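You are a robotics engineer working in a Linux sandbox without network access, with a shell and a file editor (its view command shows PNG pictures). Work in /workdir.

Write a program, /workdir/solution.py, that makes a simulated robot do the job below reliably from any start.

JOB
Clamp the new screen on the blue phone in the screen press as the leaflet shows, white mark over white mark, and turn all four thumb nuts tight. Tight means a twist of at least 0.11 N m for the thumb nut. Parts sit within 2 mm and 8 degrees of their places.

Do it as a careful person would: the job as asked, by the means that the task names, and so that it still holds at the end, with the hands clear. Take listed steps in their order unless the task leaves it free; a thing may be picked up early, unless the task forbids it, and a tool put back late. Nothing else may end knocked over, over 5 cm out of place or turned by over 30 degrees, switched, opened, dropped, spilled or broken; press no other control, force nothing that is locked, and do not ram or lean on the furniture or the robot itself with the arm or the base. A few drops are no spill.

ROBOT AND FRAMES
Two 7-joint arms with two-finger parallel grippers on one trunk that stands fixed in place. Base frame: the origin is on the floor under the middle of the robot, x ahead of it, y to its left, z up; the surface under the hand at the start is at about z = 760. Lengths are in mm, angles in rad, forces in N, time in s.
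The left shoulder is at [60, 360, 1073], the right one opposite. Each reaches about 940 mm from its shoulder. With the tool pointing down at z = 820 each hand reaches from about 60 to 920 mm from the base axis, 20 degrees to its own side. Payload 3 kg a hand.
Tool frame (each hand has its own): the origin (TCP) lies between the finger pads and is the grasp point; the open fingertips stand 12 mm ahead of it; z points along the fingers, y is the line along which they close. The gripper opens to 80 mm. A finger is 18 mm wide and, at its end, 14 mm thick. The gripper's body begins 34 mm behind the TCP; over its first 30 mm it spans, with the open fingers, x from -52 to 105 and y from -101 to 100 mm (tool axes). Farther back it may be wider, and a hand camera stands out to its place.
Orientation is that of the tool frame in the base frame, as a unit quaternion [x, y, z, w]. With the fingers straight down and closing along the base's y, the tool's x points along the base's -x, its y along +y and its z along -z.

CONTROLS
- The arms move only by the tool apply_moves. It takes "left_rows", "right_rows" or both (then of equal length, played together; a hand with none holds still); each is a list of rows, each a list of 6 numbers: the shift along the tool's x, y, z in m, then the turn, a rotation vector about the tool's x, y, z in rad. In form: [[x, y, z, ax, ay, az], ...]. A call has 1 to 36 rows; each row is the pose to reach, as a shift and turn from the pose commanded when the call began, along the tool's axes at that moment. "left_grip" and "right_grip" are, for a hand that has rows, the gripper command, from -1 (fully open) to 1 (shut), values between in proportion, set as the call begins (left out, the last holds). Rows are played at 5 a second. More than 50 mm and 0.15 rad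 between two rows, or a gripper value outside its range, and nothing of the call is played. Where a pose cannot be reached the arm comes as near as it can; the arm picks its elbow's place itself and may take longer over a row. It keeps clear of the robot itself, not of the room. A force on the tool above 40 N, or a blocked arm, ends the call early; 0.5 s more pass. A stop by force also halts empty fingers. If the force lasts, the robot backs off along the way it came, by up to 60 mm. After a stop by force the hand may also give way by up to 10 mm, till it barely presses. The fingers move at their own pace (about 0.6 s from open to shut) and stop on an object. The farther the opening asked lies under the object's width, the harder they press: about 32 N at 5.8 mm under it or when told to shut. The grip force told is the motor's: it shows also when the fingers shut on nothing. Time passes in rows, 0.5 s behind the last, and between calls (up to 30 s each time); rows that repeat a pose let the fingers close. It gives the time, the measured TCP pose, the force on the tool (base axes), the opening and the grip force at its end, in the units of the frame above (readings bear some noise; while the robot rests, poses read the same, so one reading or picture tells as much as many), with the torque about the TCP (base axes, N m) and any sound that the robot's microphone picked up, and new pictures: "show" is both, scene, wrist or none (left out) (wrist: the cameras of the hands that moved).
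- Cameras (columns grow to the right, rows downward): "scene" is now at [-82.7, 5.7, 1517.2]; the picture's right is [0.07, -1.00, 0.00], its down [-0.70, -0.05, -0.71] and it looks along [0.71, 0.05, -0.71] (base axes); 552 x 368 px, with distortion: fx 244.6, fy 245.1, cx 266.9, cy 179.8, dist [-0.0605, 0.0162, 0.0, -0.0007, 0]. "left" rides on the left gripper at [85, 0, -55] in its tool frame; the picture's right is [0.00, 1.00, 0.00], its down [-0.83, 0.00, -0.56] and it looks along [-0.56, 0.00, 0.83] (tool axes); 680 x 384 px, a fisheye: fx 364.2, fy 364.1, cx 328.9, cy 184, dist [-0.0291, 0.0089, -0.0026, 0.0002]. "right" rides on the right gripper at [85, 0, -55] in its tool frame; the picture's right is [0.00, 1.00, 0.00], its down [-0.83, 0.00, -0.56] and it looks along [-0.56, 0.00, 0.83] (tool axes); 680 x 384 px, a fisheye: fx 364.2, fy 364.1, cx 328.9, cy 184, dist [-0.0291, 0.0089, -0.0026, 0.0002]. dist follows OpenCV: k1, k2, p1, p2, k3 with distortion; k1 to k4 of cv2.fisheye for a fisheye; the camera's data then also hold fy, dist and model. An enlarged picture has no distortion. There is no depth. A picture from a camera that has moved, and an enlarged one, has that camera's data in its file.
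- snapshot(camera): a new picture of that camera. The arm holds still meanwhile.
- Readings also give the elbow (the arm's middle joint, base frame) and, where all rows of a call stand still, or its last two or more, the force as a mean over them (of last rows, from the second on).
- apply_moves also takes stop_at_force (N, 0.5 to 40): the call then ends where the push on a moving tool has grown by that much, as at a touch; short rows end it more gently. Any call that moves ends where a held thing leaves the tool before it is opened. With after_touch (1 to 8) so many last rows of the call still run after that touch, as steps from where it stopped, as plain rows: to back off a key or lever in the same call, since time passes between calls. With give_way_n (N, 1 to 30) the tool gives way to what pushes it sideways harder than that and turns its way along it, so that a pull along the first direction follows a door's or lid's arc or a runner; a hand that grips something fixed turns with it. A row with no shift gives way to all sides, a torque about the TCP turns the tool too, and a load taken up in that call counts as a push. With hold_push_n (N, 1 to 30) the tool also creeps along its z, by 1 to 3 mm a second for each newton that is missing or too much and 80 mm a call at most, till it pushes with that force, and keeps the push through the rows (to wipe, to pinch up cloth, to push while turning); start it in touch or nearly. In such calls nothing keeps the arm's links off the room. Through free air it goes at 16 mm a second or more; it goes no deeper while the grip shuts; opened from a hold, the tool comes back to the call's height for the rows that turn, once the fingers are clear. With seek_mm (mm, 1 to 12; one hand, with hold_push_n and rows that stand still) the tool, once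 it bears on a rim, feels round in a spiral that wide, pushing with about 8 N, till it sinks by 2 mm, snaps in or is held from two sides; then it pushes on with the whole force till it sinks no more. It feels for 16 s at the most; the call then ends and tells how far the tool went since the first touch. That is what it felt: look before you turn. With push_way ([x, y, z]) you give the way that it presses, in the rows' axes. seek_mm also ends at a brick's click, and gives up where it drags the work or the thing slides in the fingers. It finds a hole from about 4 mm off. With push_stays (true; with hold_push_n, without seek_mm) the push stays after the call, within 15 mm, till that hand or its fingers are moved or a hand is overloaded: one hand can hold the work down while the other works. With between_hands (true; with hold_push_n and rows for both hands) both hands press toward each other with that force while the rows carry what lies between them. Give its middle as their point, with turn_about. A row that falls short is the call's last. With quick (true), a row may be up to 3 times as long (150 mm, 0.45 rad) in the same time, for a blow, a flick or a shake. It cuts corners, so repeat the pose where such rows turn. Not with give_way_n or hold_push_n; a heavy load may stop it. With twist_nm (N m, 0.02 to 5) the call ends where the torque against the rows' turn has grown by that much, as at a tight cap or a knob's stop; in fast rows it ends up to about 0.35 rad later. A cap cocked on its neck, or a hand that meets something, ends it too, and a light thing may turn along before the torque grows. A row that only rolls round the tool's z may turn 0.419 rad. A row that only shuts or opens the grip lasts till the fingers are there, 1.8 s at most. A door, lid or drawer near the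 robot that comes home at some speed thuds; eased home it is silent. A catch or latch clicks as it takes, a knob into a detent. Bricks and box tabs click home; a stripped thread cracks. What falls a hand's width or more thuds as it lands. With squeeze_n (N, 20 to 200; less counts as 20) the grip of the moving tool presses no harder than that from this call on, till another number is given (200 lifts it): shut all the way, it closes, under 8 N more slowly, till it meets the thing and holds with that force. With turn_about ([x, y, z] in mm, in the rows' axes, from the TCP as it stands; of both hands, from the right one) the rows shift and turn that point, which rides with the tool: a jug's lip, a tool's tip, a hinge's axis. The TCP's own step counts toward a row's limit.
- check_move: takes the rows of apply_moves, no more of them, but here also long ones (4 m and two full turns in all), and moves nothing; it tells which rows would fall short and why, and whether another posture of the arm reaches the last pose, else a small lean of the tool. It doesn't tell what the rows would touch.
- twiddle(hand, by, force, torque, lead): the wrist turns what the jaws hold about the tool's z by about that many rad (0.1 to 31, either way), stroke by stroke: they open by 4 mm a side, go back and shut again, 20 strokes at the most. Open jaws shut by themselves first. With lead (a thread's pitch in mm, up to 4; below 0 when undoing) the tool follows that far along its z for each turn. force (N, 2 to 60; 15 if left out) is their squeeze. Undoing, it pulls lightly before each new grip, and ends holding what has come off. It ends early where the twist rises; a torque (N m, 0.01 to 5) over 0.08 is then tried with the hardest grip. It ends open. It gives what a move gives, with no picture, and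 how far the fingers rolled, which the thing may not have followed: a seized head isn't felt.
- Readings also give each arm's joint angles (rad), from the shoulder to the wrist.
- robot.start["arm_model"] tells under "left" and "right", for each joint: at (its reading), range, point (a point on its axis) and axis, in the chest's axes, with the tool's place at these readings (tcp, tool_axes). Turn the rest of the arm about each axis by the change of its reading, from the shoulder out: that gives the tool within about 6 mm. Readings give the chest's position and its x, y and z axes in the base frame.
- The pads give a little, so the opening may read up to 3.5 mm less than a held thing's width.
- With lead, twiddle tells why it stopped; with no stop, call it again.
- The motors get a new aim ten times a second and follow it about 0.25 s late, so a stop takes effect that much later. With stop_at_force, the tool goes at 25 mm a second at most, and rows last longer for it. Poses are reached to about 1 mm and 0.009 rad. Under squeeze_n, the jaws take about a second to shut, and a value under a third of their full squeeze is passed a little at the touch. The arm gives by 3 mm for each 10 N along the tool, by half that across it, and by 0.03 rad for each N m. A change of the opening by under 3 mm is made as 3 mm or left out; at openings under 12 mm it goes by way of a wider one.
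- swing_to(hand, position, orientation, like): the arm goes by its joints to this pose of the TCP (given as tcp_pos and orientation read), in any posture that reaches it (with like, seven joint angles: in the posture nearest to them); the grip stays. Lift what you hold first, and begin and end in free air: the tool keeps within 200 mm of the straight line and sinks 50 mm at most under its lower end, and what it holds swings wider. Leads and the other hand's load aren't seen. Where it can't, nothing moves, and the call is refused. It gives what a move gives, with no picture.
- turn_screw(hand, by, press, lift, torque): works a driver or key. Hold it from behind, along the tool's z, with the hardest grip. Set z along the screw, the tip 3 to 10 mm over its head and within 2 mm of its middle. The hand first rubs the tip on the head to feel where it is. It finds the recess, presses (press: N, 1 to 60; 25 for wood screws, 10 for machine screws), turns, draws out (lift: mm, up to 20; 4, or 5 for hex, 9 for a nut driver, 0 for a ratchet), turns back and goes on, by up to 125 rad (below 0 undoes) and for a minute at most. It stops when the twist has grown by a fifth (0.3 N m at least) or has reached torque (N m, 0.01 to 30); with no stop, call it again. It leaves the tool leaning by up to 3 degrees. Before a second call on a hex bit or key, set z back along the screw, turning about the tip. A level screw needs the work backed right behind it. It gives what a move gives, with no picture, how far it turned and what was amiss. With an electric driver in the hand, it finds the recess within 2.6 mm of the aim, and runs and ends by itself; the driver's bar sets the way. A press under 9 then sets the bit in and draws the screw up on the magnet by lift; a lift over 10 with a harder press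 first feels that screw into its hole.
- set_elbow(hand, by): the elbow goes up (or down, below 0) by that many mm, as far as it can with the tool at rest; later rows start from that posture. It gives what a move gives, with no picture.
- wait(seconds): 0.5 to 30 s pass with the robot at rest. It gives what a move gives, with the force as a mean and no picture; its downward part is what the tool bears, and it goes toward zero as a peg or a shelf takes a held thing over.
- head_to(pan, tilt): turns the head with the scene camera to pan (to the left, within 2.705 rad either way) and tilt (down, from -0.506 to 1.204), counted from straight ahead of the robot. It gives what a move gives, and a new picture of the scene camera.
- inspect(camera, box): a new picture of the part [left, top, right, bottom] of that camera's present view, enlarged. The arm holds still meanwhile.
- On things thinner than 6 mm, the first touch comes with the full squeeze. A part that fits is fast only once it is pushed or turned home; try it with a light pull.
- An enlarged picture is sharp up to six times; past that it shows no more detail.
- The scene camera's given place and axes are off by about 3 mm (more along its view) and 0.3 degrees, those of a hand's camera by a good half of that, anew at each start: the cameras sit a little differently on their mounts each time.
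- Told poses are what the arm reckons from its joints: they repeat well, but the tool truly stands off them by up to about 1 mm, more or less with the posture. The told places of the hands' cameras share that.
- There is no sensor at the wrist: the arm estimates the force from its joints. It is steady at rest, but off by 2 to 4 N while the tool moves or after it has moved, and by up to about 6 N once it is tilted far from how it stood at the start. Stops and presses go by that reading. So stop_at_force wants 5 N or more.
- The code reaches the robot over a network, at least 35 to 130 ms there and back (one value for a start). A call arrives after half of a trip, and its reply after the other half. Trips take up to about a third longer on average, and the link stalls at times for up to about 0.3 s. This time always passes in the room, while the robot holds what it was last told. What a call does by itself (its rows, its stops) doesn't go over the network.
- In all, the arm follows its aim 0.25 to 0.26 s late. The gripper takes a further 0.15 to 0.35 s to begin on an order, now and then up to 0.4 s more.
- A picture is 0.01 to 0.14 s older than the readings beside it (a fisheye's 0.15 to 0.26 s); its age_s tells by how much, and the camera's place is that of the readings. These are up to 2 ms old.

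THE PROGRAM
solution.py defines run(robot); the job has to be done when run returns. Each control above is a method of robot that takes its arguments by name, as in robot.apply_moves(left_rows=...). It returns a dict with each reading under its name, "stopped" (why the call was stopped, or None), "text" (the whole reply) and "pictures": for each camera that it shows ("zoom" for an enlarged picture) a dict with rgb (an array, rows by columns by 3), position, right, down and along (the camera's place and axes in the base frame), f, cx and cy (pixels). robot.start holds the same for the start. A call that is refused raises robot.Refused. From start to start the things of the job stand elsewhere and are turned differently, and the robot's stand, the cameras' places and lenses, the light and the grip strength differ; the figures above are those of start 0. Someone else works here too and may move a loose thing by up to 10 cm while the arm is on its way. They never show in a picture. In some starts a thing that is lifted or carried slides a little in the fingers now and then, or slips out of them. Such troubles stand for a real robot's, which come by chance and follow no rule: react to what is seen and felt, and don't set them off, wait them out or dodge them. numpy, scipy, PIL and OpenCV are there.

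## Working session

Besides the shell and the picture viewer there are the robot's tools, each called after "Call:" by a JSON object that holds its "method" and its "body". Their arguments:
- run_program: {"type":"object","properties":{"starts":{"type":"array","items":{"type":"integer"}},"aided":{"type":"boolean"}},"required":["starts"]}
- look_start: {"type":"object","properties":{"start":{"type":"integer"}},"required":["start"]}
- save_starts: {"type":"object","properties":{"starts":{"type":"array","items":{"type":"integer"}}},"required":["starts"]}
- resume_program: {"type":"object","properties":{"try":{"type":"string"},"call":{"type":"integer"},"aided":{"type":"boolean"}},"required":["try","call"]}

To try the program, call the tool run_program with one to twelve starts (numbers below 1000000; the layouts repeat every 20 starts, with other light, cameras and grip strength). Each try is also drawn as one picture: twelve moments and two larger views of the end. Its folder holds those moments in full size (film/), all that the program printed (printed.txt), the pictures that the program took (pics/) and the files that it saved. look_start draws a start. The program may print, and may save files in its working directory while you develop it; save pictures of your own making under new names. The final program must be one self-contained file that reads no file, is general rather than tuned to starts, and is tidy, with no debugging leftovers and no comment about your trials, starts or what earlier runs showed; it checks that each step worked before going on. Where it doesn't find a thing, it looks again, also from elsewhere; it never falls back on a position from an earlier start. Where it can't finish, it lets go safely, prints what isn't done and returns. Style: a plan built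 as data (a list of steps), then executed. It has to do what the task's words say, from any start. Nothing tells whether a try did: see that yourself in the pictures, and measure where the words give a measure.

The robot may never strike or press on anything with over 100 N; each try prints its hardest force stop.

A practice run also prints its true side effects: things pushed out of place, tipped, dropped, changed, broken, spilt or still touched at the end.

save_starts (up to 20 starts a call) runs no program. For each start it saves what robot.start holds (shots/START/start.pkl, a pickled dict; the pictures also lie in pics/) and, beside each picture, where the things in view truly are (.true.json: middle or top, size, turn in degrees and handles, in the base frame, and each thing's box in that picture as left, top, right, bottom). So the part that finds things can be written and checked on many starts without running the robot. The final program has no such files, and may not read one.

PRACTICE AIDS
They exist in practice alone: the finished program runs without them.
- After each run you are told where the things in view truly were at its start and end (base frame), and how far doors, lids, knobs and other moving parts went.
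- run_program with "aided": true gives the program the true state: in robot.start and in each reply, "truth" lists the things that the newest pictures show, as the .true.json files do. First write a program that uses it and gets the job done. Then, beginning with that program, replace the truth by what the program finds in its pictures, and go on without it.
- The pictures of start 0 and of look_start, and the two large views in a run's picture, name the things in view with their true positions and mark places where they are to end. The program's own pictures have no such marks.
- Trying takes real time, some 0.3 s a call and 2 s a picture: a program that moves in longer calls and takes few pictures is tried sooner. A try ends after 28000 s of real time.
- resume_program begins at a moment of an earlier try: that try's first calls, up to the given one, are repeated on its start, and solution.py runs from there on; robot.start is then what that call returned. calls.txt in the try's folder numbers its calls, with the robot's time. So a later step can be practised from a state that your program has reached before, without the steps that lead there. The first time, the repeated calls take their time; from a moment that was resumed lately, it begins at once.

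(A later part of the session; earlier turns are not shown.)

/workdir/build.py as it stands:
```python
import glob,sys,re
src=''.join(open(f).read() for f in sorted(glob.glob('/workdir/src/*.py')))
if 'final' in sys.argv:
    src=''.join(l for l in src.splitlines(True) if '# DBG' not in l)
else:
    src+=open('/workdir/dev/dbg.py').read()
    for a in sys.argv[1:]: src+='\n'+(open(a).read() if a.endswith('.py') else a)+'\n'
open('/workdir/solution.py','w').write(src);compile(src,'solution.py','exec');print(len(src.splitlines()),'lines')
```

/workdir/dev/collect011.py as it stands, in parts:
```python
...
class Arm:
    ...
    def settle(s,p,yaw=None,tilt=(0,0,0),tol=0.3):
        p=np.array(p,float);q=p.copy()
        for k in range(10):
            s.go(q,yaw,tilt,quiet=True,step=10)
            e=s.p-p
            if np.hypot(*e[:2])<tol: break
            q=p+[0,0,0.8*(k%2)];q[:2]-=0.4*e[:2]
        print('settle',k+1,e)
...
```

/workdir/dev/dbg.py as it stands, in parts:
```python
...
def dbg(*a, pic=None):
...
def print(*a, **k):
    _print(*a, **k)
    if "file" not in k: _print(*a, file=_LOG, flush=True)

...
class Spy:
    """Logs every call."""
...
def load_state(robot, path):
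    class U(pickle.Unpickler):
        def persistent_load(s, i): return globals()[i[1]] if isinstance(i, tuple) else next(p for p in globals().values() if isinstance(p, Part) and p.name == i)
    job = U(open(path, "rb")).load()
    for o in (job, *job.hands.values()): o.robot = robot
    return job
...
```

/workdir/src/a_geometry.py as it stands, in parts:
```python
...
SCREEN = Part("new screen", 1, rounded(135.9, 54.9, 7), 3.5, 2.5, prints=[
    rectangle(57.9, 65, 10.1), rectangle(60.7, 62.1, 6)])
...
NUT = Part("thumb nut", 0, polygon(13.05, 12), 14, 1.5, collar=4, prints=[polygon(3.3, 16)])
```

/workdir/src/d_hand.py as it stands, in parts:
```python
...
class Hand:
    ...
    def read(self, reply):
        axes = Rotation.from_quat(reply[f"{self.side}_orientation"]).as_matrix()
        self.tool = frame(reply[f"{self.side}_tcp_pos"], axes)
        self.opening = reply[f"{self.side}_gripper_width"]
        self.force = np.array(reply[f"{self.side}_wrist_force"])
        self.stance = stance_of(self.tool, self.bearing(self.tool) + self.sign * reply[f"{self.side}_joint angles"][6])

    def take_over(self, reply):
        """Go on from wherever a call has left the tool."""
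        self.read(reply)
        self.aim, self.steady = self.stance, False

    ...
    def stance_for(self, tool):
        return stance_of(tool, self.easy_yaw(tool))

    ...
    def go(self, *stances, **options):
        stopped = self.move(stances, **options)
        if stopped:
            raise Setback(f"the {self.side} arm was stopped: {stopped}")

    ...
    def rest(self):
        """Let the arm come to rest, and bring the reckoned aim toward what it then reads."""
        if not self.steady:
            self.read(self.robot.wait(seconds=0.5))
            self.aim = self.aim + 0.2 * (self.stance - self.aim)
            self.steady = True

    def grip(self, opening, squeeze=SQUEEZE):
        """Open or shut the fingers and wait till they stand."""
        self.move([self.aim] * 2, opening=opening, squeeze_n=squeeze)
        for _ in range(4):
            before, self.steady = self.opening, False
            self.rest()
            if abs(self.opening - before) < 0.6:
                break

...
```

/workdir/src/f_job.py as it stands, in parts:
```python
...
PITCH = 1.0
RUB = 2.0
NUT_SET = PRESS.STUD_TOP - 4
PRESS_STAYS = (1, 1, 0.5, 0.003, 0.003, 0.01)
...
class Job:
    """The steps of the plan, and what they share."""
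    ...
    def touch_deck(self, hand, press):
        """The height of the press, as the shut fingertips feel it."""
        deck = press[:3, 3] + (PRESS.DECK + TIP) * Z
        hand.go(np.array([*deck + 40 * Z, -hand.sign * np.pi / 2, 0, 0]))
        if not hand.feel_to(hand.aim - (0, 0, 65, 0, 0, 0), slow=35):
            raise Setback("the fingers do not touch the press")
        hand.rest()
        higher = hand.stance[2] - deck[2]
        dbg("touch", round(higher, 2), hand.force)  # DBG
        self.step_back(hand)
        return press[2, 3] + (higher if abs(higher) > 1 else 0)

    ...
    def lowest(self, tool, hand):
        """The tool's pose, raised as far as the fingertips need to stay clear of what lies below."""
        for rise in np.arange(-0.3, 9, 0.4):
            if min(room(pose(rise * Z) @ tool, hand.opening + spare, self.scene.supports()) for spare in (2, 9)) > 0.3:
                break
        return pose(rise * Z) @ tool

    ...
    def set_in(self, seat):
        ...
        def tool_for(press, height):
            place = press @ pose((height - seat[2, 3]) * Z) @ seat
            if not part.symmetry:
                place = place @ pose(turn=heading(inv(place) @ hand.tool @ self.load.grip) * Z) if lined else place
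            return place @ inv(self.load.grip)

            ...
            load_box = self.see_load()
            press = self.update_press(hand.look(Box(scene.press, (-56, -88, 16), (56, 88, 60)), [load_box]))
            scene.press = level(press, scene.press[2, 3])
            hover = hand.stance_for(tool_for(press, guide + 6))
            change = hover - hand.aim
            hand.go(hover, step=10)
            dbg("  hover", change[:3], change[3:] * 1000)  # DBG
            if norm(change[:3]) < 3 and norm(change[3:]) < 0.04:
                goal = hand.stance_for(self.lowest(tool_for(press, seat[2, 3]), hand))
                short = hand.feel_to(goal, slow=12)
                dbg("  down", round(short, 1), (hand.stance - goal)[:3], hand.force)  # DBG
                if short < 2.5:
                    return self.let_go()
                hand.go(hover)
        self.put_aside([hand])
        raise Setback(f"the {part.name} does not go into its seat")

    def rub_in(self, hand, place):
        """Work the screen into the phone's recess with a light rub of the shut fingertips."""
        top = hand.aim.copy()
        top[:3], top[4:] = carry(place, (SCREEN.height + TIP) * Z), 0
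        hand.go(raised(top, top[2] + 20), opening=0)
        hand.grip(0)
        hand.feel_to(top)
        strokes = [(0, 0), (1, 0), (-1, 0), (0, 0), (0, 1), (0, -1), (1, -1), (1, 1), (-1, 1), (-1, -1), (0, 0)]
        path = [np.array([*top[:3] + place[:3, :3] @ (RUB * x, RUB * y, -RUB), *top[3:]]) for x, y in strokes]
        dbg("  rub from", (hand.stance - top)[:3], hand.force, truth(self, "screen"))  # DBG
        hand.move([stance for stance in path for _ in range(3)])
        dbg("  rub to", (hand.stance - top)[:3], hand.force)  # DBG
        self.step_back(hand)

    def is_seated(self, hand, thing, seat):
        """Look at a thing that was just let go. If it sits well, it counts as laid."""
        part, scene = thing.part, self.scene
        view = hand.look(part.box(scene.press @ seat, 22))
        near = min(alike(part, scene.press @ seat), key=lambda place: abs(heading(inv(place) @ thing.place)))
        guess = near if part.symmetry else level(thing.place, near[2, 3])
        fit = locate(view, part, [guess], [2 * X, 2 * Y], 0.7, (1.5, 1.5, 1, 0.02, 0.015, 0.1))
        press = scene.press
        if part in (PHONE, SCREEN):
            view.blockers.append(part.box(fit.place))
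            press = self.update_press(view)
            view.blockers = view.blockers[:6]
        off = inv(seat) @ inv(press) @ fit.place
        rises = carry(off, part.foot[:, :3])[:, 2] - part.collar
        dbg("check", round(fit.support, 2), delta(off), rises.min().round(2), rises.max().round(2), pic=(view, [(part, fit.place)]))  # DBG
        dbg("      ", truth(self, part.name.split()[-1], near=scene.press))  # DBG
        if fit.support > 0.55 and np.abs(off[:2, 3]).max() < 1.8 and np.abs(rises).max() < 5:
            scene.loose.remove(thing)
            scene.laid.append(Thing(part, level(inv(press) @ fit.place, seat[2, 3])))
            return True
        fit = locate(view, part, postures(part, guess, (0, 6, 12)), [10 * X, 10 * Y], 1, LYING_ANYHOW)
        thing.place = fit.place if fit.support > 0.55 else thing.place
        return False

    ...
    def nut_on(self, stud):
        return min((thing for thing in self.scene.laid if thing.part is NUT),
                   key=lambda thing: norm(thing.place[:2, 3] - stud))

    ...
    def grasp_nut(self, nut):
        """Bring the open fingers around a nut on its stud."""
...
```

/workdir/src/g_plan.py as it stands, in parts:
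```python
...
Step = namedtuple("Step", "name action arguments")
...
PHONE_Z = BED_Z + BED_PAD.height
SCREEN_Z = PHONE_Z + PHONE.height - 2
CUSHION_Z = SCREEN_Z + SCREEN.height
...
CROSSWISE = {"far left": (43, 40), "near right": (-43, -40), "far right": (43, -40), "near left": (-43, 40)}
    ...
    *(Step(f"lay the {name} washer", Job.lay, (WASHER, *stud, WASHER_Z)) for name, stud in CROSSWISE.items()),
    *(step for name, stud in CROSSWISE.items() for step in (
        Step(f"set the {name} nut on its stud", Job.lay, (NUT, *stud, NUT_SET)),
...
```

```bash
cd /workdir && sed -n '/== 5/,/== 6/p' runs/023_start22/log.txt | cut -c1-200; sed -n '/== 13/,$p' runs/023_start22/log.txt | grep -v "^look\|^grip\|^grasp\|press\|load\|hover" | cut -c1-190
```

```text
== 5 lay the screen, mark over mark call 82 clock 106.7 
look1 new screen left 0.87 [419.97 185.16 775.03] h 89.8 t 0.4 #12
look2 0.91 [419.5  184.96 774.32] h 89.9 t 0.3 #13
grasp [419.47 185.02 787.52  -1.57  -0.    -0.  ] 64.9 hold [ 0.    0.   13.2  -3.14 -0.    0.  ] room 12.0 
gripped 54.2 [1.8 1.2 0.8] 
  load 0.94 [-0.05 -0.35  0.54] [-1.4  0.  -0. ] | 0.93 [ 0.   -0.35  0.62] [-1.4 -0.  -0. ] #14
  press 0.89 [567.42  -9.78 766.99] h -0.1 t 0.2 #15
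  hover [-0.06 -0.3  -0.76] [ 0.66  3.08 23.54] 
  down 0.0 [ 0.25  0.22 -0.02] [ 0.2 -2.4  1.9] 
  press 0.84 [567.38 -10.18 767.18] h -0.1 t 0.1 #16
check 0.93 [ 0.42 -0.45  2.33] [-0.9 -0.5 -0.2] 1.38 3.27 #17
       TRUE phone [567.0, -10.0, 792.0] -90.0 0 [787.0, 796.0]; screen [567.0, -10.0, 797.0] -90.0 1 [795.0, 800.0]; press [567.0, -10.0, 801.0] -90.0 0 [766.0, 836.0] 
== 6 lay the cushion pad call 107 clock 134.0 
== 13 lay the near left washer call 294 clock 344.3 
  down 0.0 [-0.06  0.6   0.09] [0.8 0.8 1.9] 
check 0.96 [0.39 0.2  1.69] [ 0.5 -0.6 -0.1] 1.57 1.8 #65
       TRUE washer [609.0, -50.0, 824.0] 111.0 1 [821.0, 827.0]; washer [524.0, -50.0, 824.0] -113.0 1 [821.0, 827.0]; washer [610.0, 30.0, 825.0] 161.0 1 [822.0, 828.0]; washer [524.0, 30.0
== 14 set the far left nut on its stud call 322 clock 371.6 
  down 0.5 [ 0.05 -0.18  0.48] [1.4 0.8 1.7] 
check 1.0 [ 0.34 -0.39  0.27] [-0.  -0.3  0.3] 0.19 0.35 #70
       TRUE nut [610.0, 30.0, 839.0] 0.0 0 [832.0, 846.0] 
== 15 run the far left nut down call 346 clock 397.8 
nut 1.0 [42.96 40.06 66.49] [ 0.3  0.3 -0.1] #71
twiddle 34.5 0.06 9.774 10 None [610.5   29.8  851.6   -1.15  -0.     0.01] 470.3 
twiddle 24.7 0.06 16.755 8 None [610.3   29.7  849.1   -2.18   0.     0.02] 539.7 
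twiddle 8.0 0.06 6.021 10 the twist at the wrist rose to the torque asked for [610.    29.9  848.6   -3.06  -0.     0.02] 598.5 
nut 0.98 [45.05 39.73 62.54] [ 0.2 -0.9 14.6] #72
nut 0.99 [43.82 39.19 59.77] [-0.5 -0.3 14.9] #73
twiddle 3.1 0.06 0.192 2 the twist at the wrist rose to the torque asked for [610.6  28.9 846.   -1.1   0.   -0. ] 622.4 
nut 0.98 [43.19 39.73 60.56] [-0.3  0.   5.1] #74
== 16 set the near right nut on its stud call 370 clock 624.4 
  down 0.6 [0.14 0.22 0.53] [ 1.3 -0.6  1.2] 
check 1.0 [-0.26  0.21 -0.23] [-0.1 -0.  -0.1] -0.24 -0.21 #79
       TRUE nut [610.0, 30.0, 833.0] -82.0 0 [826.0, 841.0]; nut [524.0, -50.0, 839.0] 120.0 0 [832.0, 846.0] 
== 17 run the near right nut down call 394 clock 650.1 
nut 1.0 [-42.57 -40.3   64.89] [-0.3 -0.3 -0.3] #80
twiddle 24.4 0.06 9.076 9 None [524.   -49.8  849.9   -0.39  -0.     0.01] 723.4 
twiddle 15.4 0.06 10.385 12 None [523.6  -49.8  849.    -1.32   0.     0.01] 799.5 
twiddle 5.0 0.06 4.974 3 None [524.1  -49.6  848.6   -3.13   0.     0.01] 817.9 
nut 1.0 [-42.63 -39.62  62.97] [ 0.2 -0.6  7.8] #81
nut 0.99 [-42.79 -40.19  60.68] [-0.5 -0.5  7.5] #82
twiddle 3.1 0.06 3.142 4 None [523.3  -49.4  846.5   -3.93   0.    -0.  ] 847.2 
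nut 0.98 [-44.09 -39.45  61.41] [-0.   0.3  7.8] #83
== 18 set the far right nut on its stud call 418 clock 849.2 
  down 0.2 [ 0.01  0.2  -0.14] [0.4 1.  1.2] 
check 0.99 [-0.15 -0.1   0.35] [-0.1 -0.6  8.7] 0.22 0.48 #88
       TRUE nut [610.0, 30.0, 834.0] -76.0 0 [827.0, 841.0]; nut [523.0, -50.0, 834.0] -23.0 0 [827.0, 841.0]; nut [609.0, -50.0, 839.0] 158.0 0 [832.0, 846.0] 
== 19 run the far right nut down call 444 clock 882.4 
nut 1.0 [ 43.09 -40.08  66.19] [-0.1 -1.4  9.3] #89
twiddle 32.6 0.06 6.981 10 None [609.   -49.5  851.8    2.46   0.     0.  ] 953.5 
twiddle 25.6 0.06 10.42 10 None [609.2  -49.9  849.7    1.45   0.01  -0.  ] 1019.2 
twiddle 15.2 0.06 6.231 11 None [609.1  -49.8  848.     1.54   0.01   0.  ] 1089.7 
twiddle 9.0 0.06 8.954 4 None [609.   -49.9  846.5   -1.14   0.    -0.  ] 1119.1 
nut 0.94 [ 42.38 -39.63  61.2 ] [ 0.   0.2 31.9] #90
== 20 set the near left nut on its stud call 458 clock 1121.1 
  down 3.8 [-0.08  0.87  3.71] [-0.1 -0.2  2.4] 
  down 4.8 [ 0.57 -0.13  4.72] [-0.4 -0.5  1.1] 
  down 3.7 [0.21 0.24 3.68] [-0.4 -1.   2.4] 
  down 5.2 [-0.25 -0.12  5.24] [-0.5  0.   0.2] 
Setback: the thumb nut does not go into its seat.
survey 0.88 0.67 ['b nut'] 
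  down 4.9 [0.58 0.35 4.89] [-0.6  0.8 -0.3] 
  down 4.6 [ 0.2  -0.21  4.63] [-0.4 -0.1  0.9] 
  down 5.6 [-0.4  -0.35  5.58] [ 0.3  0.  -0.9] 
  down 5.4 [-0.04  0.39  5.36] [-0.5  1.4  0.3] 
Setback: the thumb nut does not go into its seat.
Not done: set the near left nut on its stud, and the 13 steps after it.
```

```bash
cd /workdir && python3 - <<'EOF'
def sub(f,a,b,n=1):
    s=open(f).read(); assert s.count(a)>=1,(f,a); open(f,'w').write(s.replace(a,b,n))
def cut(f,a,b,new=''):
    s=open(f).read(); i=s.index(a); j=s.index(b,i); open(f,'w').write(s[:i]+new+s[j:])
cut('src/f_job.py','    def rub_in(','    def is_seated(')
sub('src/f_job.py','RUB = 2.0\n','')
sub('src/f_job.py','np.abs(rises).max() < 5','np.abs(rises).max() < 3.2')
sub('src/f_job.py','''        hand.rest()
        higher = hand.stance[2] - deck[2]''','''        hand.go(hand.aim - (0, 0, 2, 0, 0, 0))
        hand.rest()
        higher = hand.stance[2] - deck[2]''')
sub('src/f_job.py','abs(higher) > 1 else','abs(higher) > 1.5 else')
sub('src/f_job.py','''                if short < 2.5:
''','''                if part is SCREEN and not short:
                    hand.settle(goal)
                    dbg("  settled", (hand.stance - goal)[:4], hand.force)  # DBG
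                if short < 2.5:
''')
sub('src/f_job.py','''                goal = hand.stance_for(self.lowest(tool_for(press, seat[2, 3]), hand))
''','''                goal = hand.stance_for(self.lowest(tool_for(press, seat[2, 3] + 1.5 * (part is SCREEN)), hand))
''')
sub('src/d_hand.py','''    def grip(self''','''    def settle(self, stance):
        """Nudge the tool sideways till it reads as asked."""
        for _ in range(8):
            self.rest()
            miss, aim = stance - self.stance, self.aim
            if norm(miss[:2]) + 60 * abs(miss[3]) < 0.4:
                break
            self.go(aim + miss * (0.6, 0.6, 0, 0.6, 0, 0))

    def grip(self''')
sub('src/d_hand.py','''            miss, aim = stance - self.stance, self.aim
''','''            miss = stance - self.stance
''')
sub('src/d_hand.py','self.go(aim + miss','self.go(self.aim + miss')
sub('src/g_plan.py','PHONE.height - 2','PHONE.height - 0.5')
cut('src/g_plan.py','    *(step for name, stud','\n]\n','''    *(Step(f"set the {name} nut on its stud", Job.lay, (NUT, *stud, NUT_SET)) for name, stud in CROSSWISE.items()),''')
EOF
cat > dev/x4.py <<'EOF'
ATTEMPTS=3
_run=run
def run(robot):
    if robot.start['clock']<5: return _run(robot)
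    robot=Spy(robot);job=load_state(robot,'/workdir/runs/023_start27/state15.pk')
    nut=job.nut_on((43,40));h=job.grasp_nut(nut);last=robot.wait(seconds=.5)['clock']
    def T():
        t=robot.snapshot(camera='left')['truth'];return [(x['yaw'],x['foot_top_z']) for x in t if 'nut' in x['name'] and x['centre'][2]>800]
    for by,k in ((9,dict(force=15)),(-8,dict(force=15)),(9,dict(force=15,torque=.15)),(-8,dict(force=8,torque=.15)),(9,dict(force=8,torque=.15)),(-8,dict(force=30,torque=.15)),(9,dict(force=30,torque=.15))):
        o=robot.twiddle(hand='left',by=by,lead=np.sign(by)*1.,**k);h.take_over(o)
        print(by,k,o.get('fingers rolled'),o.get('strokes'),o['stopped'],round(o['clock']-last),h.stance[:4],T());last=o['clock']
    h.go(np.array([*h.aim[:3],1.5,0,0]));last=robot.wait(seconds=.5)['clock']
    for k in range(2):
        h.grip(0);a=h.aim.copy()
        for j in range(4):
            rows=[[0,0,.0004*(i+1)/6.28,0,0,.4*(i+1)] for i in range(3)] if j<3 else [[0,0,0,0,0,.4]]
            o=robot.apply_moves(left_rows=rows);h.take_over(o);print('  ',h.stance[:4],h.force,o['left_moment'],o['stopped'])
        h.grip(35);h.go(a);o=robot.wait(seconds=.5);print(round(o['clock']-last),T());last=o['clock']
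EOF
python3 build.py dev/x4.py
```

```text
1418 lines
```

Call:
{"method": "run_program", "body": {"starts": [30,31,32,33,34,35,36,37,38,39], "aided": true}}

```text
start 30: the program ran to its end; ended at 483 s after 416 calls; force stops 0; side effects: none; picture: runs/024_start30/film.png
truly, at the start (base frame, mm): bed pad middle [541.0, 135.0, 775.0], turned -90.0 degrees; screenless phone middle [455.0, 135.0, 771.0], turned -90.0 degrees; new screen middle [369.0, 135.0, 775.0], turned -90.0 degrees; cushion pad middle [541.0, -255.0, 775.0], turned -90.0 degrees; press plate middle [332.0, -279.0, 770.0], turned -99.0 degrees; clamp bar middle [450.0, 283.0, 769.0], turned -56.0 degrees; clamp bar middle [577.0, -387.0, 771.0], turned -143.0 degrees; thick washer middle [323.0, -70.0, 769.0], turned -111.0 degrees; thick washer middle [386.0, -38.0, 769.0], turned 12.0 degrees; thick washer middle [409.0, -216.0, 769.0], turned 136.0 degrees; thick washer middle [472.0, -403.0, 763.0], turned 162.0 degrees; thumb nut middle [410.0, 21.0, 773.0], turned -90.0 degrees; thumb nut middle [422.0, -259.0, 773.0], turned 144.0 degrees; thumb nut middle [410.0, -87.0, 773.0], turned -90.0 degrees; thumb nut middle [312.0, 1.0, 769.0], turned -73.0 degrees; leaflet middle [695.0, -20.0, 893.0], turned -90.0 degrees
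truly, at the end (base frame, mm): bed pad middle [517.0, -60.0, 784.0], turned -90.0 degrees; screenless phone middle [517.0, -60.0, 792.0], turned -90.0 degrees; cushion pad middle [517.0, -60.0, 801.0], turned -90.0 degrees; press plate middle [516.0, -60.0, 808.0], turned -90.0 degrees; clamp bar middle [517.0, -101.0, 816.0], turned -90.0 degrees; clamp bar middle [518.0, -20.0, 817.0], turned -90.0 degrees; thick washer middle [474.0, -99.0, 823.0], turned -111.0 degrees; thick washer middle [474.0, -20.0, 824.0], turned 11.0 degrees; thick washer middle [559.0, -20.0, 826.0], turned 136.0 degrees; thick washer middle [560.0, -100.0, 826.0], turned 161.0 degrees; thumb nut middle [474.0, -20.0, 839.0], turned -97.0 degrees; thumb nut middle [560.0, -20.0, 839.0], turned 143.0 degrees; thumb nut middle [560.0, -100.0, 839.0], turned -87.0 degrees; thumb nut middle [474.0, -100.0, 839.0], turned -53.0 degrees; picture frame strut middle [525.0, -726.0, 798.0], turned to 0.0 degrees (shut -88.0, open 0.0); picture frame middle [603.0, -726.0, 818.0], turned 90.0 degrees
truly, parts that move: picture frame strut turns from -88 (shut) to 0 (open) degrees: 0 at the start, 0 to 0 on the way, 0 at the end
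The screen is clamped and all four nuts are tight.

start 31: the program ran to its end; ended at 526 s after 430 calls; force stops 0; side effects: none; picture: runs/024_start31/film.png
truly, at the start (base frame, mm): bed pad middle [641.0, 185.0, 775.0], turned -90.0 degrees; screenless phone middle [555.0, 185.0, 771.0], turned -90.0 degrees; new screen middle [469.0, 185.0, 775.0], turned -90.0 degrees; cushion pad middle [641.0, -205.0, 775.0], turned -90.0 degrees; press plate middle [555.0, -205.0, 770.0], turned -90.0 degrees; clamp bar middle [575.0, 292.0, 771.0], turned -90.0 degrees; clamp bar middle [497.0, -324.0, 771.0], turned -84.0 degrees; thick washer middle [433.0, -190.0, 769.0], turned 139.0 degrees; thick washer middle [576.0, 331.0, 763.0], turned -81.0 degrees; thick washer middle [447.0, -141.0, 769.0], turned 118.0 degrees; thick washer middle [429.0, 74.0, 769.0], turned -64.0 degrees; thumb nut middle [464.0, -14.0, 773.0], turned -62.0 degrees; thumb nut middle [469.0, 304.0, 773.0], turned 55.0 degrees; thumb nut middle [408.0, -24.0, 768.0], turned -109.0 degrees; thumb nut middle [414.0, -237.0, 770.0], turned -60.0 degrees; screen press middle [617.0, -10.0, 801.0], turned -90.0 degrees
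truly, at the end (base frame, mm): bed pad middle [617.0, -10.0, 784.0], turned -90.0 degrees; screenless phone middle [617.0, -10.0, 792.0], turned -90.0 degrees; new screen middle [617.0, -10.0, 797.0], turned -90.0 degrees; cushion pad middle [617.0, -10.0, 801.0], turned -90.0 degrees; press plate middle [617.0, -10.0, 808.0], turned -90.0 degrees; clamp bar middle [617.0, 30.0, 817.0], turned -90.0 degrees; clamp bar middle [617.0, -50.0, 817.0], turned -90.0 degrees; thick washer middle [660.0, -50.0, 825.0], turned 130.0 degrees; thick washer middle [574.0, -49.0, 825.0], turned -81.0 degrees; thick washer middle [573.0, 30.0, 825.0], turned 96.0 degrees; thick washer middle [659.0, 30.0, 825.0], turned -81.0 degrees; thumb nut middle [660.0, -50.0, 839.0], turned -52.0 degrees; thumb nut middle [574.0, 30.0, 839.0], turned 67.0 degrees; thumb nut middle [574.0, -50.0, 839.0], turned -113.0 degrees; thumb nut middle [660.0, 30.0, 839.0], turned -117.0 degrees; picture frame strut middle [625.0, -676.0, 798.0], turned to 0.0 degrees (shut -88.0, open 0.0)
truly, parts that move: picture frame strut turns from -88 (shut) to 0 (open) degrees: 0 at the start, 0 to 0 on the way, 0 at the end
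The new screen does not sit well; taking it up again.
The screen is clamped and all four nuts are tight.

start 32: the program ran to its end; ended at 134 s after 101 calls; force stops 0; side effects: none; picture: runs/024_start32/film.png
truly, at the start (base frame, mm): bed pad middle [641.0, 235.0, 775.0], turned -90.0 degrees; screenless phone middle [555.0, 235.0, 771.0], turned -90.0 degrees; new screen middle [469.0, 235.0, 775.0], turned -90.0 degrees; cushion pad middle [641.0, -155.0, 775.0], turned -90.0 degrees; press plate middle [482.0, -150.0, 770.0], turned -158.0 degrees; clamp bar middle [575.0, 342.0, 771.0], turned -90.0 degrees; clamp bar middle [659.0, -267.0, 771.0], turned 99.0 degrees; thick washer middle [434.0, 92.0, 769.0], turned 149.0 degrees; thick washer middle [453.0, 17.0, 769.0], turned -111.0 degrees; thick washer middle [559.0, -275.0, 769.0], turned -170.0 degrees; thick washer middle [482.0, -278.0, 769.0], turned -102.0 degrees; thumb nut middle [410.0, 236.0, 768.0], turned 74.0 degrees; thumb nut middle [510.0, 67.0, 773.0], turned -90.0 degrees; thumb nut middle [460.0, 136.0, 773.0], turned -84.0 degrees; thumb nut middle [412.0, -50.0, 770.0], turned 47.0 degrees; leaflet middle [795.0, 80.0, 893.0], turned -90.0 degrees
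truly, at the end (base frame, mm): bed pad middle [617.0, 40.0, 784.0], turned -90.0 degrees; screenless phone middle [617.0, 40.0, 792.0], turned -90.0 degrees; new screen middle [469.0, 235.0, 775.0], turned -90.0 degrees; cushion pad middle [641.0, -155.0, 775.0], turned -90.0 degrees; press plate middle [482.0, -150.0, 770.0], turned -158.0 degrees; clamp bar middle [575.0, 342.0, 771.0], turned -90.0 degrees; clamp bar middle [659.0, -267.0, 771.0], turned 99.0 degrees; thick washer middle [434.0, 92.0, 769.0], turned 150.0 degrees; thick washer middle [453.0, 17.0, 769.0], turned -111.0 degrees; thick washer middle [559.0, -275.0, 769.0], turned -170.0 degrees; thick washer middle [482.0, -278.0, 769.0], turned -102.0 degrees; thumb nut middle [410.0, 236.0, 768.0], turned 73.0 degrees; thumb nut middle [510.0, 67.0, 773.0], turned -90.0 degrees; thumb nut middle [460.0, 136.0, 773.0], turned -84.0 degrees; thumb nut middle [412.0, -50.0, 770.0], turned 46.0 degrees; picture frame strut middle [625.0, -626.0, 798.0], turned to 0.0 degrees (shut -88.0, open 0.0)
truly, parts that move: picture frame strut turns from -88 (shut) to 0 (open) degrees: 0 at the start, 0 to 0 on the way, 0 at the end
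Setback: the left hand finds no way to grasp the new screen.
Setback: no new screen is in sight and in reach.
Setback: no new screen is in sight and in reach.
Not done: lay the screen, mark over mark, and the 12 steps after it.

start 33: the program ran to its end; ended at 247 s after 188 calls; force stops 0; side effects: none; picture: runs/024_start33/film.png
truly, at the start (base frame, mm): bed pad middle [591.0, 135.0, 775.0], turned -90.0 degrees; screenless phone middle [505.0, 135.0, 771.0], turned -90.0 degrees; new screen middle [419.0, 135.0, 775.0], turned -90.0 degrees; cushion pad middle [591.0, -255.0, 775.0], turned -90.0 degrees; press plate middle [397.0, -237.0, 770.0], turned 99.0 degrees; clamp bar middle [507.0, 245.0, 771.0], turned -98.0 degrees; clamp bar middle [596.0, -391.0, 771.0], turned -3.0 degrees; thick washer middle [416.0, 248.0, 769.0], turned -162.0 degrees; thick washer middle [430.0, 35.0, 769.0], turned 18.0 degrees; thick washer middle [483.0, 14.0, 769.0], turned -112.0 degrees; thick washer middle [647.0, -274.0, 766.0], turned 1.0 degrees; thumb nut middle [472.0, -238.0, 773.0], turned -170.0 degrees; thumb nut middle [496.0, -325.0, 773.0], turned -6.0 degrees; thumb nut middle [521.0, -249.0, 773.0], turned -154.0 degrees; thumb nut middle [411.0, -368.0, 773.0], turned -141.0 degrees; job board middle [505.0, -60.0, 766.0], turned -90.0 degrees
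truly, at the end (base frame, mm): bed pad middle [559.0, -60.0, 784.0], turned -90.0 degrees; screenless phone middle [558.0, -61.0, 792.0], turned -90.0 degrees; new screen middle [559.0, -61.0, 797.0], turned -90.0 degrees; cushion pad middle [591.0, -255.0, 775.0], turned -90.0 degrees; press plate middle [397.0, -237.0, 770.0], turned 99.0 degrees; clamp bar middle [507.0, 245.0, 771.0], turned -98.0 degrees; clamp bar middle [596.0, -392.0, 771.0], turned -3.0 degrees; thick washer middle [416.0, 248.0, 769.0], turned -162.0 degrees; thick washer middle [430.0, 35.0, 769.0], turned 18.0 degrees; thick washer middle [483.0, 14.0, 769.0], turned -112.0 degrees; thick washer middle [648.0, -274.0, 766.0], turned 1.0 degrees; thumb nut middle [472.0, -238.0, 773.0], turned -170.0 degrees; thumb nut middle [496.0, -325.0, 773.0], turned -6.0 degrees; thumb nut middle [521.0, -249.0, 773.0], turned -154.0 degrees; thumb nut middle [411.0, -368.0, 773.0], turned -141.0 degrees; picture frame strut middle [575.0, -726.0, 798.0], turned to 0.0 degrees (shut -88.0, open 0.0)
truly, parts that move: picture frame strut turns from -88 (shut) to 0 (open) degrees: 0 at the start, 0 to 0 on the way, 0 at the end
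Setback: the blue phone has moved.
The new screen does not sit well; taking it up again.
Setback: the fingers missed the new screen.
Setback: the fingers missed the new screen.
Setback: the fingers met something on the way to the new screen.
Not done: lay the screen, mark over mark, and the 12 steps after it.

start 34: the program ran to its end; ended at 517 s after 418 calls; force stops 0; side effects: none; picture: runs/024_start34/film.png
truly, at the start (base frame, mm): bed pad middle [691.0, 185.0, 775.0], turned -90.0 degrees; screenless phone middle [605.0, 185.0, 771.0], turned -90.0 degrees; new screen middle [519.0, 185.0, 775.0], turned -90.0 degrees; cushion pad middle [691.0, -205.0, 775.0], turned -90.0 degrees; press plate middle [605.0, -205.0, 770.0], turned -90.0 degrees; clamp bar middle [620.0, 331.0, 769.0], turned 100.0 degrees; clamp bar middle [660.0, -318.0, 771.0], turned -110.0 degrees; thick washer middle [464.0, -157.0, 766.0], turned 28.0 degrees; thick washer middle [513.0, -229.0, 769.0], turned 51.0 degrees; thick washer middle [526.0, -320.0, 769.0], turned -24.0 degrees; thick washer middle [517.0, -157.0, 769.0], turned -178.0 degrees; thumb nut middle [560.0, 71.0, 773.0], turned -90.0 degrees; thumb nut middle [517.0, 6.0, 773.0], turned -149.0 degrees; thumb nut middle [463.0, 70.0, 770.0], turned -157.0 degrees; thumb nut middle [570.0, -14.0, 773.0], turned 150.0 degrees; job board middle [605.0, -10.0, 766.0], turned -90.0 degrees
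truly, at the end (base frame, mm): bed pad middle [668.0, -10.0, 784.0], turned -90.0 degrees; screenless phone middle [667.0, -10.0, 792.0], turned -90.0 degrees; new screen middle [667.0, -10.0, 797.0], turned -90.0 degrees; cushion pad middle [667.0, -9.0, 801.0], turned -90.0 degrees; press plate middle [668.0, -9.0, 808.0], turned -90.0 degrees; clamp bar middle [668.0, 30.0, 817.0], turned 89.0 degrees; clamp bar middle [667.0, -50.0, 816.0], turned -90.0 degrees; thick washer middle [710.0, 30.0, 825.0], turned 23.0 degrees; thick washer middle [709.0, -50.0, 824.0], turned 52.0 degrees; thick washer middle [624.0, -50.0, 824.0], turned -23.0 degrees; thick washer middle [624.0, 30.0, 825.0], turned -178.0 degrees; thumb nut middle [624.0, -50.0, 839.0], turned -90.0 degrees; thumb nut middle [710.0, -50.0, 839.0], turned -158.0 degrees; thumb nut middle [710.0, 30.0, 839.0], turned -159.0 degrees; thumb nut middle [624.0, 30.0, 839.0], turned 158.0 degrees
truly, parts that move: picture frame strut turns from -88 (shut) to 0 (open) degrees: 0 at the start, 0 to 0 on the way, 0 at the end
The screen is clamped and all four nuts are tight.

start 35: the program ran to its end; ended at 97 s after 73 calls; force stops 0; side effects: none; picture: runs/024_start35/film.png
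truly, at the start (base frame, mm): bed pad middle [641.0, 335.0, 775.0], turned -90.0 degrees; screenless phone middle [555.0, 335.0, 771.0], turned -90.0 degrees; new screen middle [469.0, 335.0, 775.0], turned -90.0 degrees; cushion pad middle [641.0, -55.0, 775.0], turned -90.0 degrees; press plate middle [555.0, -55.0, 770.0], turned -90.0 degrees; clamp bar middle [626.0, 472.0, 771.0], turned -147.0 degrees; clamp bar middle [530.0, -167.0, 771.0], turned 93.0 degrees; thick washer middle [417.0, 190.0, 767.0], turned -52.0 degrees; thick washer middle [496.0, 439.0, 769.0], turned -100.0 degrees; thick washer middle [513.0, 48.0, 769.0], turned 61.0 degrees; thick washer middle [452.0, -28.0, 769.0], turned -153.0 degrees; thumb nut middle [434.0, 58.0, 773.0], turned -84.0 degrees; thumb nut middle [497.0, 207.0, 773.0], turned -54.0 degrees; thumb nut middle [449.0, 115.0, 773.0], turned -130.0 degrees; thumb nut middle [447.0, -119.0, 773.0], turned -29.0 degrees; job board middle [555.0, 140.0, 766.0], turned -90.0 degrees
truly, at the end (base frame, mm): bed pad middle [617.0, 140.0, 784.0], turned -90.0 degrees; screenless phone middle [555.0, 335.0, 771.0], turned -90.0 degrees; new screen middle [469.0, 335.0, 775.0], turned -90.0 degrees; cushion pad middle [641.0, -55.0, 775.0], turned -90.0 degrees; press plate middle [555.0, -55.0, 770.0], turned -90.0 degrees; clamp bar middle [626.0, 472.0, 771.0], turned -147.0 degrees; clamp bar middle [530.0, -167.0, 771.0], turned 93.0 degrees; thick washer middle [417.0, 190.0, 767.0], turned -52.0 degrees; thick washer middle [496.0, 439.0, 769.0], turned -100.0 degrees; thick washer middle [513.0, 48.0, 769.0], turned 61.0 degrees; thick washer middle [452.0, -28.0, 769.0], turned -153.0 degrees; thumb nut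 middle [434.0, 58.0, 773.0], turned -84.0 degrees; thumb nut middle [497.0, 207.0, 773.0], turned -54.0 degrees; thumb nut middle [449.0, 115.0, 773.0], turned -130.0 degrees; thumb nut middle [447.0, -119.0, 773.0], turned -29.0 degrees; picture frame strut middle [625.0, -526.0, 798.0], turned to 0.0 degrees (shut -88.0, open 0.0)
truly, parts that move: picture frame strut turns from -88 (shut) to 0 (open) degrees: 0 at the start, 0 to 0 on the way, 0 at the end
Setback: no blue phone is in sight and in reach.
Setback: no blue phone is in sight and in reach.
Setback: no blue phone is in sight and in reach.
Not done: lay the phone, and the 13 steps after it.

start 36: the program ran to its end; ended at 532 s after 440 calls; force stops 1, the hardest at 40 N; side effects: none; picture: runs/024_start36/film.png
truly, at the start (base frame, mm): bed pad middle [691.0, 285.0, 775.0], turned -90.0 degrees; screenless phone middle [605.0, 285.0, 771.0], turned -90.0 degrees; new screen middle [519.0, 285.0, 775.0], turned -90.0 degrees; cushion pad middle [691.0, -105.0, 775.0], turned -90.0 degrees; press plate middle [605.0, -105.0, 770.0], turned -90.0 degrees; clamp bar middle [691.0, 414.0, 771.0], turned 73.0 degrees; clamp bar middle [526.0, -217.0, 771.0], turned 170.0 degrees; thick washer middle [576.0, 70.0, 769.0], turned 11.0 degrees; thick washer middle [467.0, 17.0, 768.0], turned 2.0 degrees; thick washer middle [542.0, 164.0, 769.0], turned 162.0 degrees; thick washer middle [723.0, -251.0, 763.0], turned -79.0 degrees; thumb nut middle [522.0, -99.0, 773.0], turned -125.0 degrees; thumb nut middle [462.0, 125.0, 768.0], turned -15.0 degrees; thumb nut middle [520.0, -32.0, 773.0], turned -86.0 degrees; thumb nut middle [560.0, 9.0, 773.0], turned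 -90.0 degrees; screen press middle [667.0, 90.0, 801.0], turned -90.0 degrees
truly, at the end (base frame, mm): bed pad middle [667.0, 90.0, 784.0], turned -90.0 degrees; screenless phone middle [667.0, 90.0, 792.0], turned -90.0 degrees; new screen middle [667.0, 90.0, 797.0], turned -90.0 degrees; cushion pad middle [667.0, 90.0, 801.0], turned -90.0 degrees; press plate middle [667.0, 91.0, 808.0], turned -90.0 degrees; clamp bar middle [667.0, 130.0, 817.0], turned 90.0 degrees; clamp bar middle [668.0, 50.0, 817.0], turned 90.0 degrees; thick washer middle [710.0, 50.0, 825.0], turned 40.0 degrees; thick washer middle [623.0, 50.0, 825.0], turned 4.0 degrees; thick washer middle [710.0, 130.0, 825.0], turned 160.0 degrees; thick washer middle [625.0, 130.0, 825.0], turned -61.0 degrees; thumb nut middle [624.0, 130.0, 839.0], turned -128.0 degrees; thumb nut middle [710.0, 130.0, 839.0], turned -38.0 degrees; thumb nut middle [624.0, 50.0, 839.0], turned -82.0 degrees; thumb nut middle [710.0, 50.0, 839.0], turned -82.0 degrees; picture frame strut middle [675.0, -576.0, 798.0], turned to 0.0 degrees (shut -88.0, open 0.0)
truly, parts that move: picture frame strut turns from -88 (shut) to 0 (open) degrees: 0 at the start, 0 to 0 on the way, 0 at the end
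The screen is clamped and all four nuts are tight.

start 37: the program ran to its end; ended at 143 s after 116 calls; force stops 0; side effects: none; picture: runs/024_start37/film.png
truly, at the start (base frame, mm): bed pad middle [641.0, 185.0, 775.0], turned -90.0 degrees; screenless phone middle [555.0, 185.0, 771.0], turned -90.0 degrees; new screen middle [469.0, 185.0, 775.0], turned -90.0 degrees; cushion pad middle [641.0, -205.0, 775.0], turned -90.0 degrees; press plate middle [555.0, -205.0, 770.0], turned -90.0 degrees; clamp bar middle [661.0, 293.0, 771.0], turned -103.0 degrees; clamp bar middle [443.0, -161.0, 771.0], turned 54.0 degrees; thick washer middle [549.0, 301.0, 769.0], turned 143.0 degrees; thick washer middle [471.0, -270.0, 769.0], turned -19.0 degrees; thick washer middle [532.0, 82.0, 769.0], turned -60.0 degrees; thick washer middle [433.0, -238.0, 769.0], turned 81.0 degrees; thumb nut middle [411.0, 138.0, 768.0], turned 47.0 degrees; thumb nut middle [463.0, -89.0, 773.0], turned -122.0 degrees; thumb nut middle [578.0, -327.0, 773.0], turned 34.0 degrees; thumb nut middle [408.0, -38.0, 768.0], turned -164.0 degrees; leaflet middle [795.0, 30.0, 893.0], turned -90.0 degrees
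truly, at the end (base frame, mm): bed pad middle [617.0, -10.0, 784.0], turned -90.0 degrees; screenless phone middle [617.0, -10.0, 792.0], turned -90.0 degrees; new screen middle [616.0, -10.0, 797.0], turned -90.0 degrees; cushion pad middle [641.0, -205.0, 775.0], turned -90.0 degrees; press plate middle [555.0, -205.0, 770.0], turned -90.0 degrees; clamp bar middle [661.0, 293.0, 771.0], turned -103.0 degrees; clamp bar middle [443.0, -161.0, 771.0], turned 55.0 degrees; thick washer middle [549.0, 301.0, 769.0], turned 143.0 degrees; thick washer middle [471.0, -270.0, 769.0], turned -18.0 degrees; thick washer middle [532.0, 82.0, 769.0], turned -59.0 degrees; thick washer middle [433.0, -238.0, 769.0], turned 81.0 degrees; thumb nut middle [412.0, 138.0, 768.0], turned 47.0 degrees; thumb nut middle [463.0, -89.0, 773.0], turned -122.0 degrees; thumb nut middle [578.0, -327.0, 773.0], turned 34.0 degrees; thumb nut middle [409.0, -38.0, 768.0], turned -164.0 degrees; picture frame strut middle [625.0, -676.0, 798.0], turned to 0.0 degrees (shut -88.0, open 0.0)
truly, parts that move: picture frame strut turns from -88 (shut) to 0 (open) degrees: 0 at the start, 0 to 0 on the way, 0 at the end
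Setback: the left arm was stopped: stopped in row 10 (left hand): the held thing left the tool; the commanded pose is now the measured one.
Setback: no new screen is in sight and in reach.
Setback: no new screen is in sight and in reach.
Not done: lay the screen, mark over mark, and the 12 steps after it.

start 38: the program ran to its end; ended at 504 s after 417 calls; force stops 0; side effects: none; picture: runs/024_start38/film.png
truly, at the start (base frame, mm): bed pad middle [641.0, 285.0, 775.0], turned -90.0 degrees; screenless phone middle [555.0, 285.0, 771.0], turned -90.0 degrees; new screen middle [469.0, 285.0, 775.0], turned -90.0 degrees; cushion pad middle [641.0, -105.0, 775.0], turned -90.0 degrees; press plate middle [555.0, -105.0, 770.0], turned -90.0 degrees; clamp bar middle [488.0, 424.0, 771.0], turned 0.0 degrees; clamp bar middle [588.0, -239.0, 771.0], turned -137.0 degrees; thick washer middle [527.0, 185.0, 769.0], turned 173.0 degrees; thick washer middle [427.0, 158.0, 769.0], turned -58.0 degrees; thick washer middle [528.0, 76.0, 769.0], turned -96.0 degrees; thick washer middle [701.0, -207.0, 763.0], turned 127.0 degrees; thumb nut middle [408.0, -98.0, 768.0], turned -146.0 degrees; thumb nut middle [481.0, -168.0, 773.0], turned -151.0 degrees; thumb nut middle [473.0, -100.0, 773.0], turned 66.0 degrees; thumb nut middle [484.0, -9.0, 773.0], turned -155.0 degrees; job board middle [555.0, 90.0, 766.0], turned -90.0 degrees
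truly, at the end (base frame, mm): bed pad middle [617.0, 90.0, 784.0], turned -90.0 degrees; screenless phone middle [617.0, 90.0, 792.0], turned -90.0 degrees; new screen middle [616.0, 91.0, 797.0], turned -90.0 degrees; cushion pad middle [617.0, 90.0, 801.0], turned -90.0 degrees; press plate middle [617.0, 90.0, 808.0], turned -90.0 degrees; clamp bar middle [618.0, 49.0, 816.0], turned 90.0 degrees; clamp bar middle [617.0, 130.0, 817.0], turned -90.0 degrees; thick washer middle [574.0, 50.0, 825.0], turned 173.0 degrees; thick washer middle [660.0, 131.0, 824.0], turned -64.0 degrees; thick washer middle [660.0, 50.0, 823.0], turned -98.0 degrees; thick washer middle [574.0, 130.0, 826.0], turned 126.0 degrees; thumb nut middle [574.0, 50.0, 839.0], turned -158.0 degrees; thumb nut middle [574.0, 130.0, 839.0], turned -158.0 degrees; thumb nut middle [660.0, 50.0, 839.0], turned 68.0 degrees; thumb nut middle [660.0, 130.0, 839.0], turned -159.0 degrees; picture frame strut middle [625.0, -576.0, 798.0], turned to 0.0 degrees (shut -88.0, open 0.0)
truly, parts that move: picture frame strut turns from -88 (shut) to 0 (open) degrees: 0 at the start, 0 to 0 on the way, 0 at the end
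The screen is clamped and all four nuts are tight.

start 39: the program ran to its end; ended at 405 s after 308 calls; force stops 0; side effects: none; picture: runs/024_start39/film.png
truly, at the start (base frame, mm): bed pad middle [691.0, 235.0, 775.0], turned -90.0 degrees; screenless phone middle [605.0, 235.0, 771.0], turned -90.0 degrees; new screen middle [519.0, 235.0, 775.0], turned -90.0 degrees; cushion pad middle [691.0, -155.0, 775.0], turned -90.0 degrees; press plate middle [605.0, -155.0, 770.0], turned -90.0 degrees; clamp bar middle [649.0, 353.0, 771.0], turned -89.0 degrees; clamp bar middle [689.0, -302.0, 770.0], turned 8.0 degrees; thick washer middle [537.0, -82.0, 769.0], turned 155.0 degrees; thick washer middle [467.0, 266.0, 768.0], turned 89.0 degrees; thick washer middle [503.0, 106.0, 769.0], turned 107.0 degrees; thick washer middle [458.0, -111.0, 763.0], turned -168.0 degrees; thumb nut middle [473.0, -70.0, 773.0], turned -149.0 degrees; thumb nut middle [538.0, -182.0, 773.0], turned 10.0 degrees; thumb nut middle [519.0, -282.0, 773.0], turned 52.0 degrees; thumb nut middle [564.0, 4.0, 773.0], turned 71.0 degrees; job board middle [605.0, 40.0, 766.0], turned -90.0 degrees
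truly, at the end (base frame, mm): bed pad middle [667.0, 40.0, 784.0], turned -90.0 degrees; screenless phone middle [667.0, 40.0, 792.0], turned -90.0 degrees; new screen middle [667.0, 40.0, 797.0], turned -90.0 degrees; cushion pad middle [667.0, 40.0, 801.0], turned -90.0 degrees; press plate middle [667.0, 40.0, 808.0], turned -90.0 degrees; clamp bar middle [667.0, 80.0, 817.0], turned -90.0 degrees; clamp bar middle [667.0, -1.0, 817.0], turned 90.0 degrees; thick washer middle [709.0, 0.0, 825.0], turned 156.0 degrees; thick washer middle [711.0, 80.0, 825.0], turned -32.0 degrees; thick washer middle [625.0, 0.0, 825.0], turned 107.0 degrees; thick washer middle [458.0, -111.0, 763.0], turned -168.0 degrees; thumb nut middle [473.0, -70.0, 773.0], turned -149.0 degrees; thumb nut middle [538.0, -182.0, 773.0], turned 9.0 degrees; thumb nut middle [519.0, -282.0, 773.0], turned 52.0 degrees; thumb nut middle [564.0, 4.0, 773.0], turned 71.0 degrees; picture frame strut middle [675.0, -626.0, 798.0], turned to 0.0 degrees (shut -88.0, open 0.0)
truly, parts that move: picture frame strut turns from -88 (shut) to 0 (open) degrees: 0 at the start, 0 to 0 on the way, 0 at the end
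Setback: the left hand finds no way to grasp the washer.
Setback: no washer is in sight and in reach.
Setback: no washer is in sight and in reach.
Setback: no washer is in sight and in reach.
Not done: lay the near left washer, and the 4 steps after it.
```

Call:
{"method": "resume_program", "body": {"try": "023_start27", "call": 329, "aided": true}}

```text
start 27: the program ran to its end; ended at 683 s after 49 calls; force stops 0; side effects: none; picture: runs/025_start27/film.png
truly, at the start (base frame, mm): bed pad middle [591.0, 335.0, 775.0], turned -90.0 degrees; screenless phone middle [505.0, 335.0, 771.0], turned -90.0 degrees; new screen middle [419.0, 335.0, 775.0], turned -90.0 degrees; cushion pad middle [591.0, -55.0, 775.0], turned -90.0 degrees; press plate middle [405.0, 75.0, 770.0], turned 132.0 degrees; clamp bar middle [525.0, 442.0, 771.0], turned -90.0 degrees; clamp bar middle [604.0, -186.0, 771.0], turned 63.0 degrees; thick washer middle [446.0, -31.0, 769.0], turned -26.0 degrees; thick washer middle [413.0, 213.0, 769.0], turned -96.0 degrees; thick washer middle [396.0, -52.0, 769.0], turned 61.0 degrees; thick washer middle [359.0, 263.0, 763.0], turned 120.0 degrees; thumb nut middle [509.0, 482.0, 768.0], turned -107.0 degrees; thumb nut middle [432.0, 450.0, 773.0], turned 68.0 degrees; thumb nut middle [364.0, 215.0, 770.0], turned 131.0 degrees; thumb nut middle [416.0, -129.0, 773.0], turned -72.0 degrees; screen press middle [567.0, 140.0, 801.0], turned -90.0 degrees
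truly, at the end (base frame, mm): bed pad middle [567.0, 140.0, 784.0], turned -90.0 degrees; screenless phone middle [567.0, 141.0, 792.0], turned -90.0 degrees; cushion pad middle [567.0, 140.0, 801.0], turned -90.0 degrees; press plate middle [567.0, 140.0, 808.0], turned 90.0 degrees; clamp bar middle [567.0, 100.0, 816.0], turned -90.0 degrees; clamp bar middle [567.0, 180.0, 817.0], turned 90.0 degrees; thick washer middle [610.0, 100.0, 824.0], turned -22.0 degrees; thick washer middle [609.0, 181.0, 825.0], turned -96.0 degrees; thick washer middle [525.0, 100.0, 824.0], turned 62.0 degrees; thick washer middle [523.0, 180.0, 825.0], turned 118.0 degrees; thumb nut middle [509.0, 482.0, 768.0], turned -108.0 degrees; thumb nut middle [610.0, 180.0, 836.0], turned 14.0 degrees; thumb nut middle [363.0, 215.0, 770.0], turned 134.0 degrees; thumb nut middle [416.0, -129.0, 773.0], turned -72.0 degrees; screen press middle [567.0, 140.0, 801.0], turned -90.0 degrees; leaflet middle [745.0, 180.0, 893.0], turned -90.0 degrees
truly, parts that move: picture frame strut turns from -88 (shut) to 0 (open) degrees: 0 at the start, 0 to 0 on the way, 0 at the end
9 {'force': 15} 9.006 4 None 31 [609.8  180.   849.1   -3.52] [(-89.0, [830.0, 844.0])]
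-8 {'force': 15} -7.994 3 None 26 [609.9  179.5  849.9    1.34] [(9.0, [832.0, 846.0])]
9 {'force': 15, 'torque': 0.15} 9.006 4 None 32 [610.3  179.8  848.7   -1.38] [(-146.0, [830.0, 844.0])]
-8 {'force': 8, 'torque': 0.15} -7.994 4 None 38 [610.1  180.   850.2    0.34] [(-48.0, [831.0, 845.0])]
9 {'force': 8, 'torque': 0.15} 9.006 4 None 31 [610.   179.8  849.5   -2.38] [(156.0, [830.0, 844.0])]
-8 {'force': 30, 'torque': 0.15} -7.994 4 None 38 [610.2  180.   852.    -0.66] [(-105.0, [831.0, 845.0])]
9 {'force': 30, 'torque': 0.15} 9.006 4 None 32 [610.2  180.1  851.2   -3.38] [(99.0, [830.0, 844.0])]
   [609.1  179.6  851.5    0.29] [-3.6 -0.7  2.4] [0.12, -0.04, 0.17] None
   [609.3 180.8 851.3  -0.9] [-3.3  2.6  0.2] [-0.13, 0.0, 0.11] None
   [610.5 180.7 851.2  -2.1] [-0.8  2.2  2.3] [0.06, -0.11, -0.09] None
   [610.8 180.5 851.2  -2.5] [2.1 1.1 0.1] [0.24, -0.03, 0.05] None
18 [(-121.0, [829.0, 843.0])]
   [609.2  179.7  850.9    0.31] [-2.1  1.   0.5] [-0.17, -0.16, -0.07] None
   [609.5 180.6 850.7  -0.9] [-1.4  1.5  0.6] [0.02, -0.16, 0.02] None
   [610.4 180.9 850.7  -2.1] [3.5 2.3 0.5] [-0.11, 0.08, 0.11] None
   [610.5 180.7 850.7  -2.5] [ 1.6  1.3 -0.2] [0.14, -0.28, -0.07] None
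18 [(14.0, [829.0, 843.0])]
```

```bash
cd /workdir; for d in runs/02[45]_*; do echo $d $(ls -l --time-style=full-iso $d/state00.pk $d/log.txt $d/replies.txt 2>/dev/null| awk '{print substr($7,1,8)}'); done
```

```text
runs/024_start30 07:48:34 07:48:37 07:38:41
runs/024_start31 07:49:06 07:49:10 07:38:43
runs/024_start32 07:40:43 07:40:36 07:37:53
runs/024_start33 07:44:00 07:44:02 07:38:33
runs/024_start34 07:48:42 07:48:45 07:37:58
runs/024_start35 07:39:56 07:39:50 07:37:58
runs/024_start36 07:50:25 07:50:26 07:39:13
runs/024_start37 07:40:53 07:40:47 07:37:47
runs/024_start38 07:48:49 07:48:56 07:38:35
runs/024_start39 07:47:58 07:47:47 07:39:13
runs/025_start27 08:01:55 08:01:55
```

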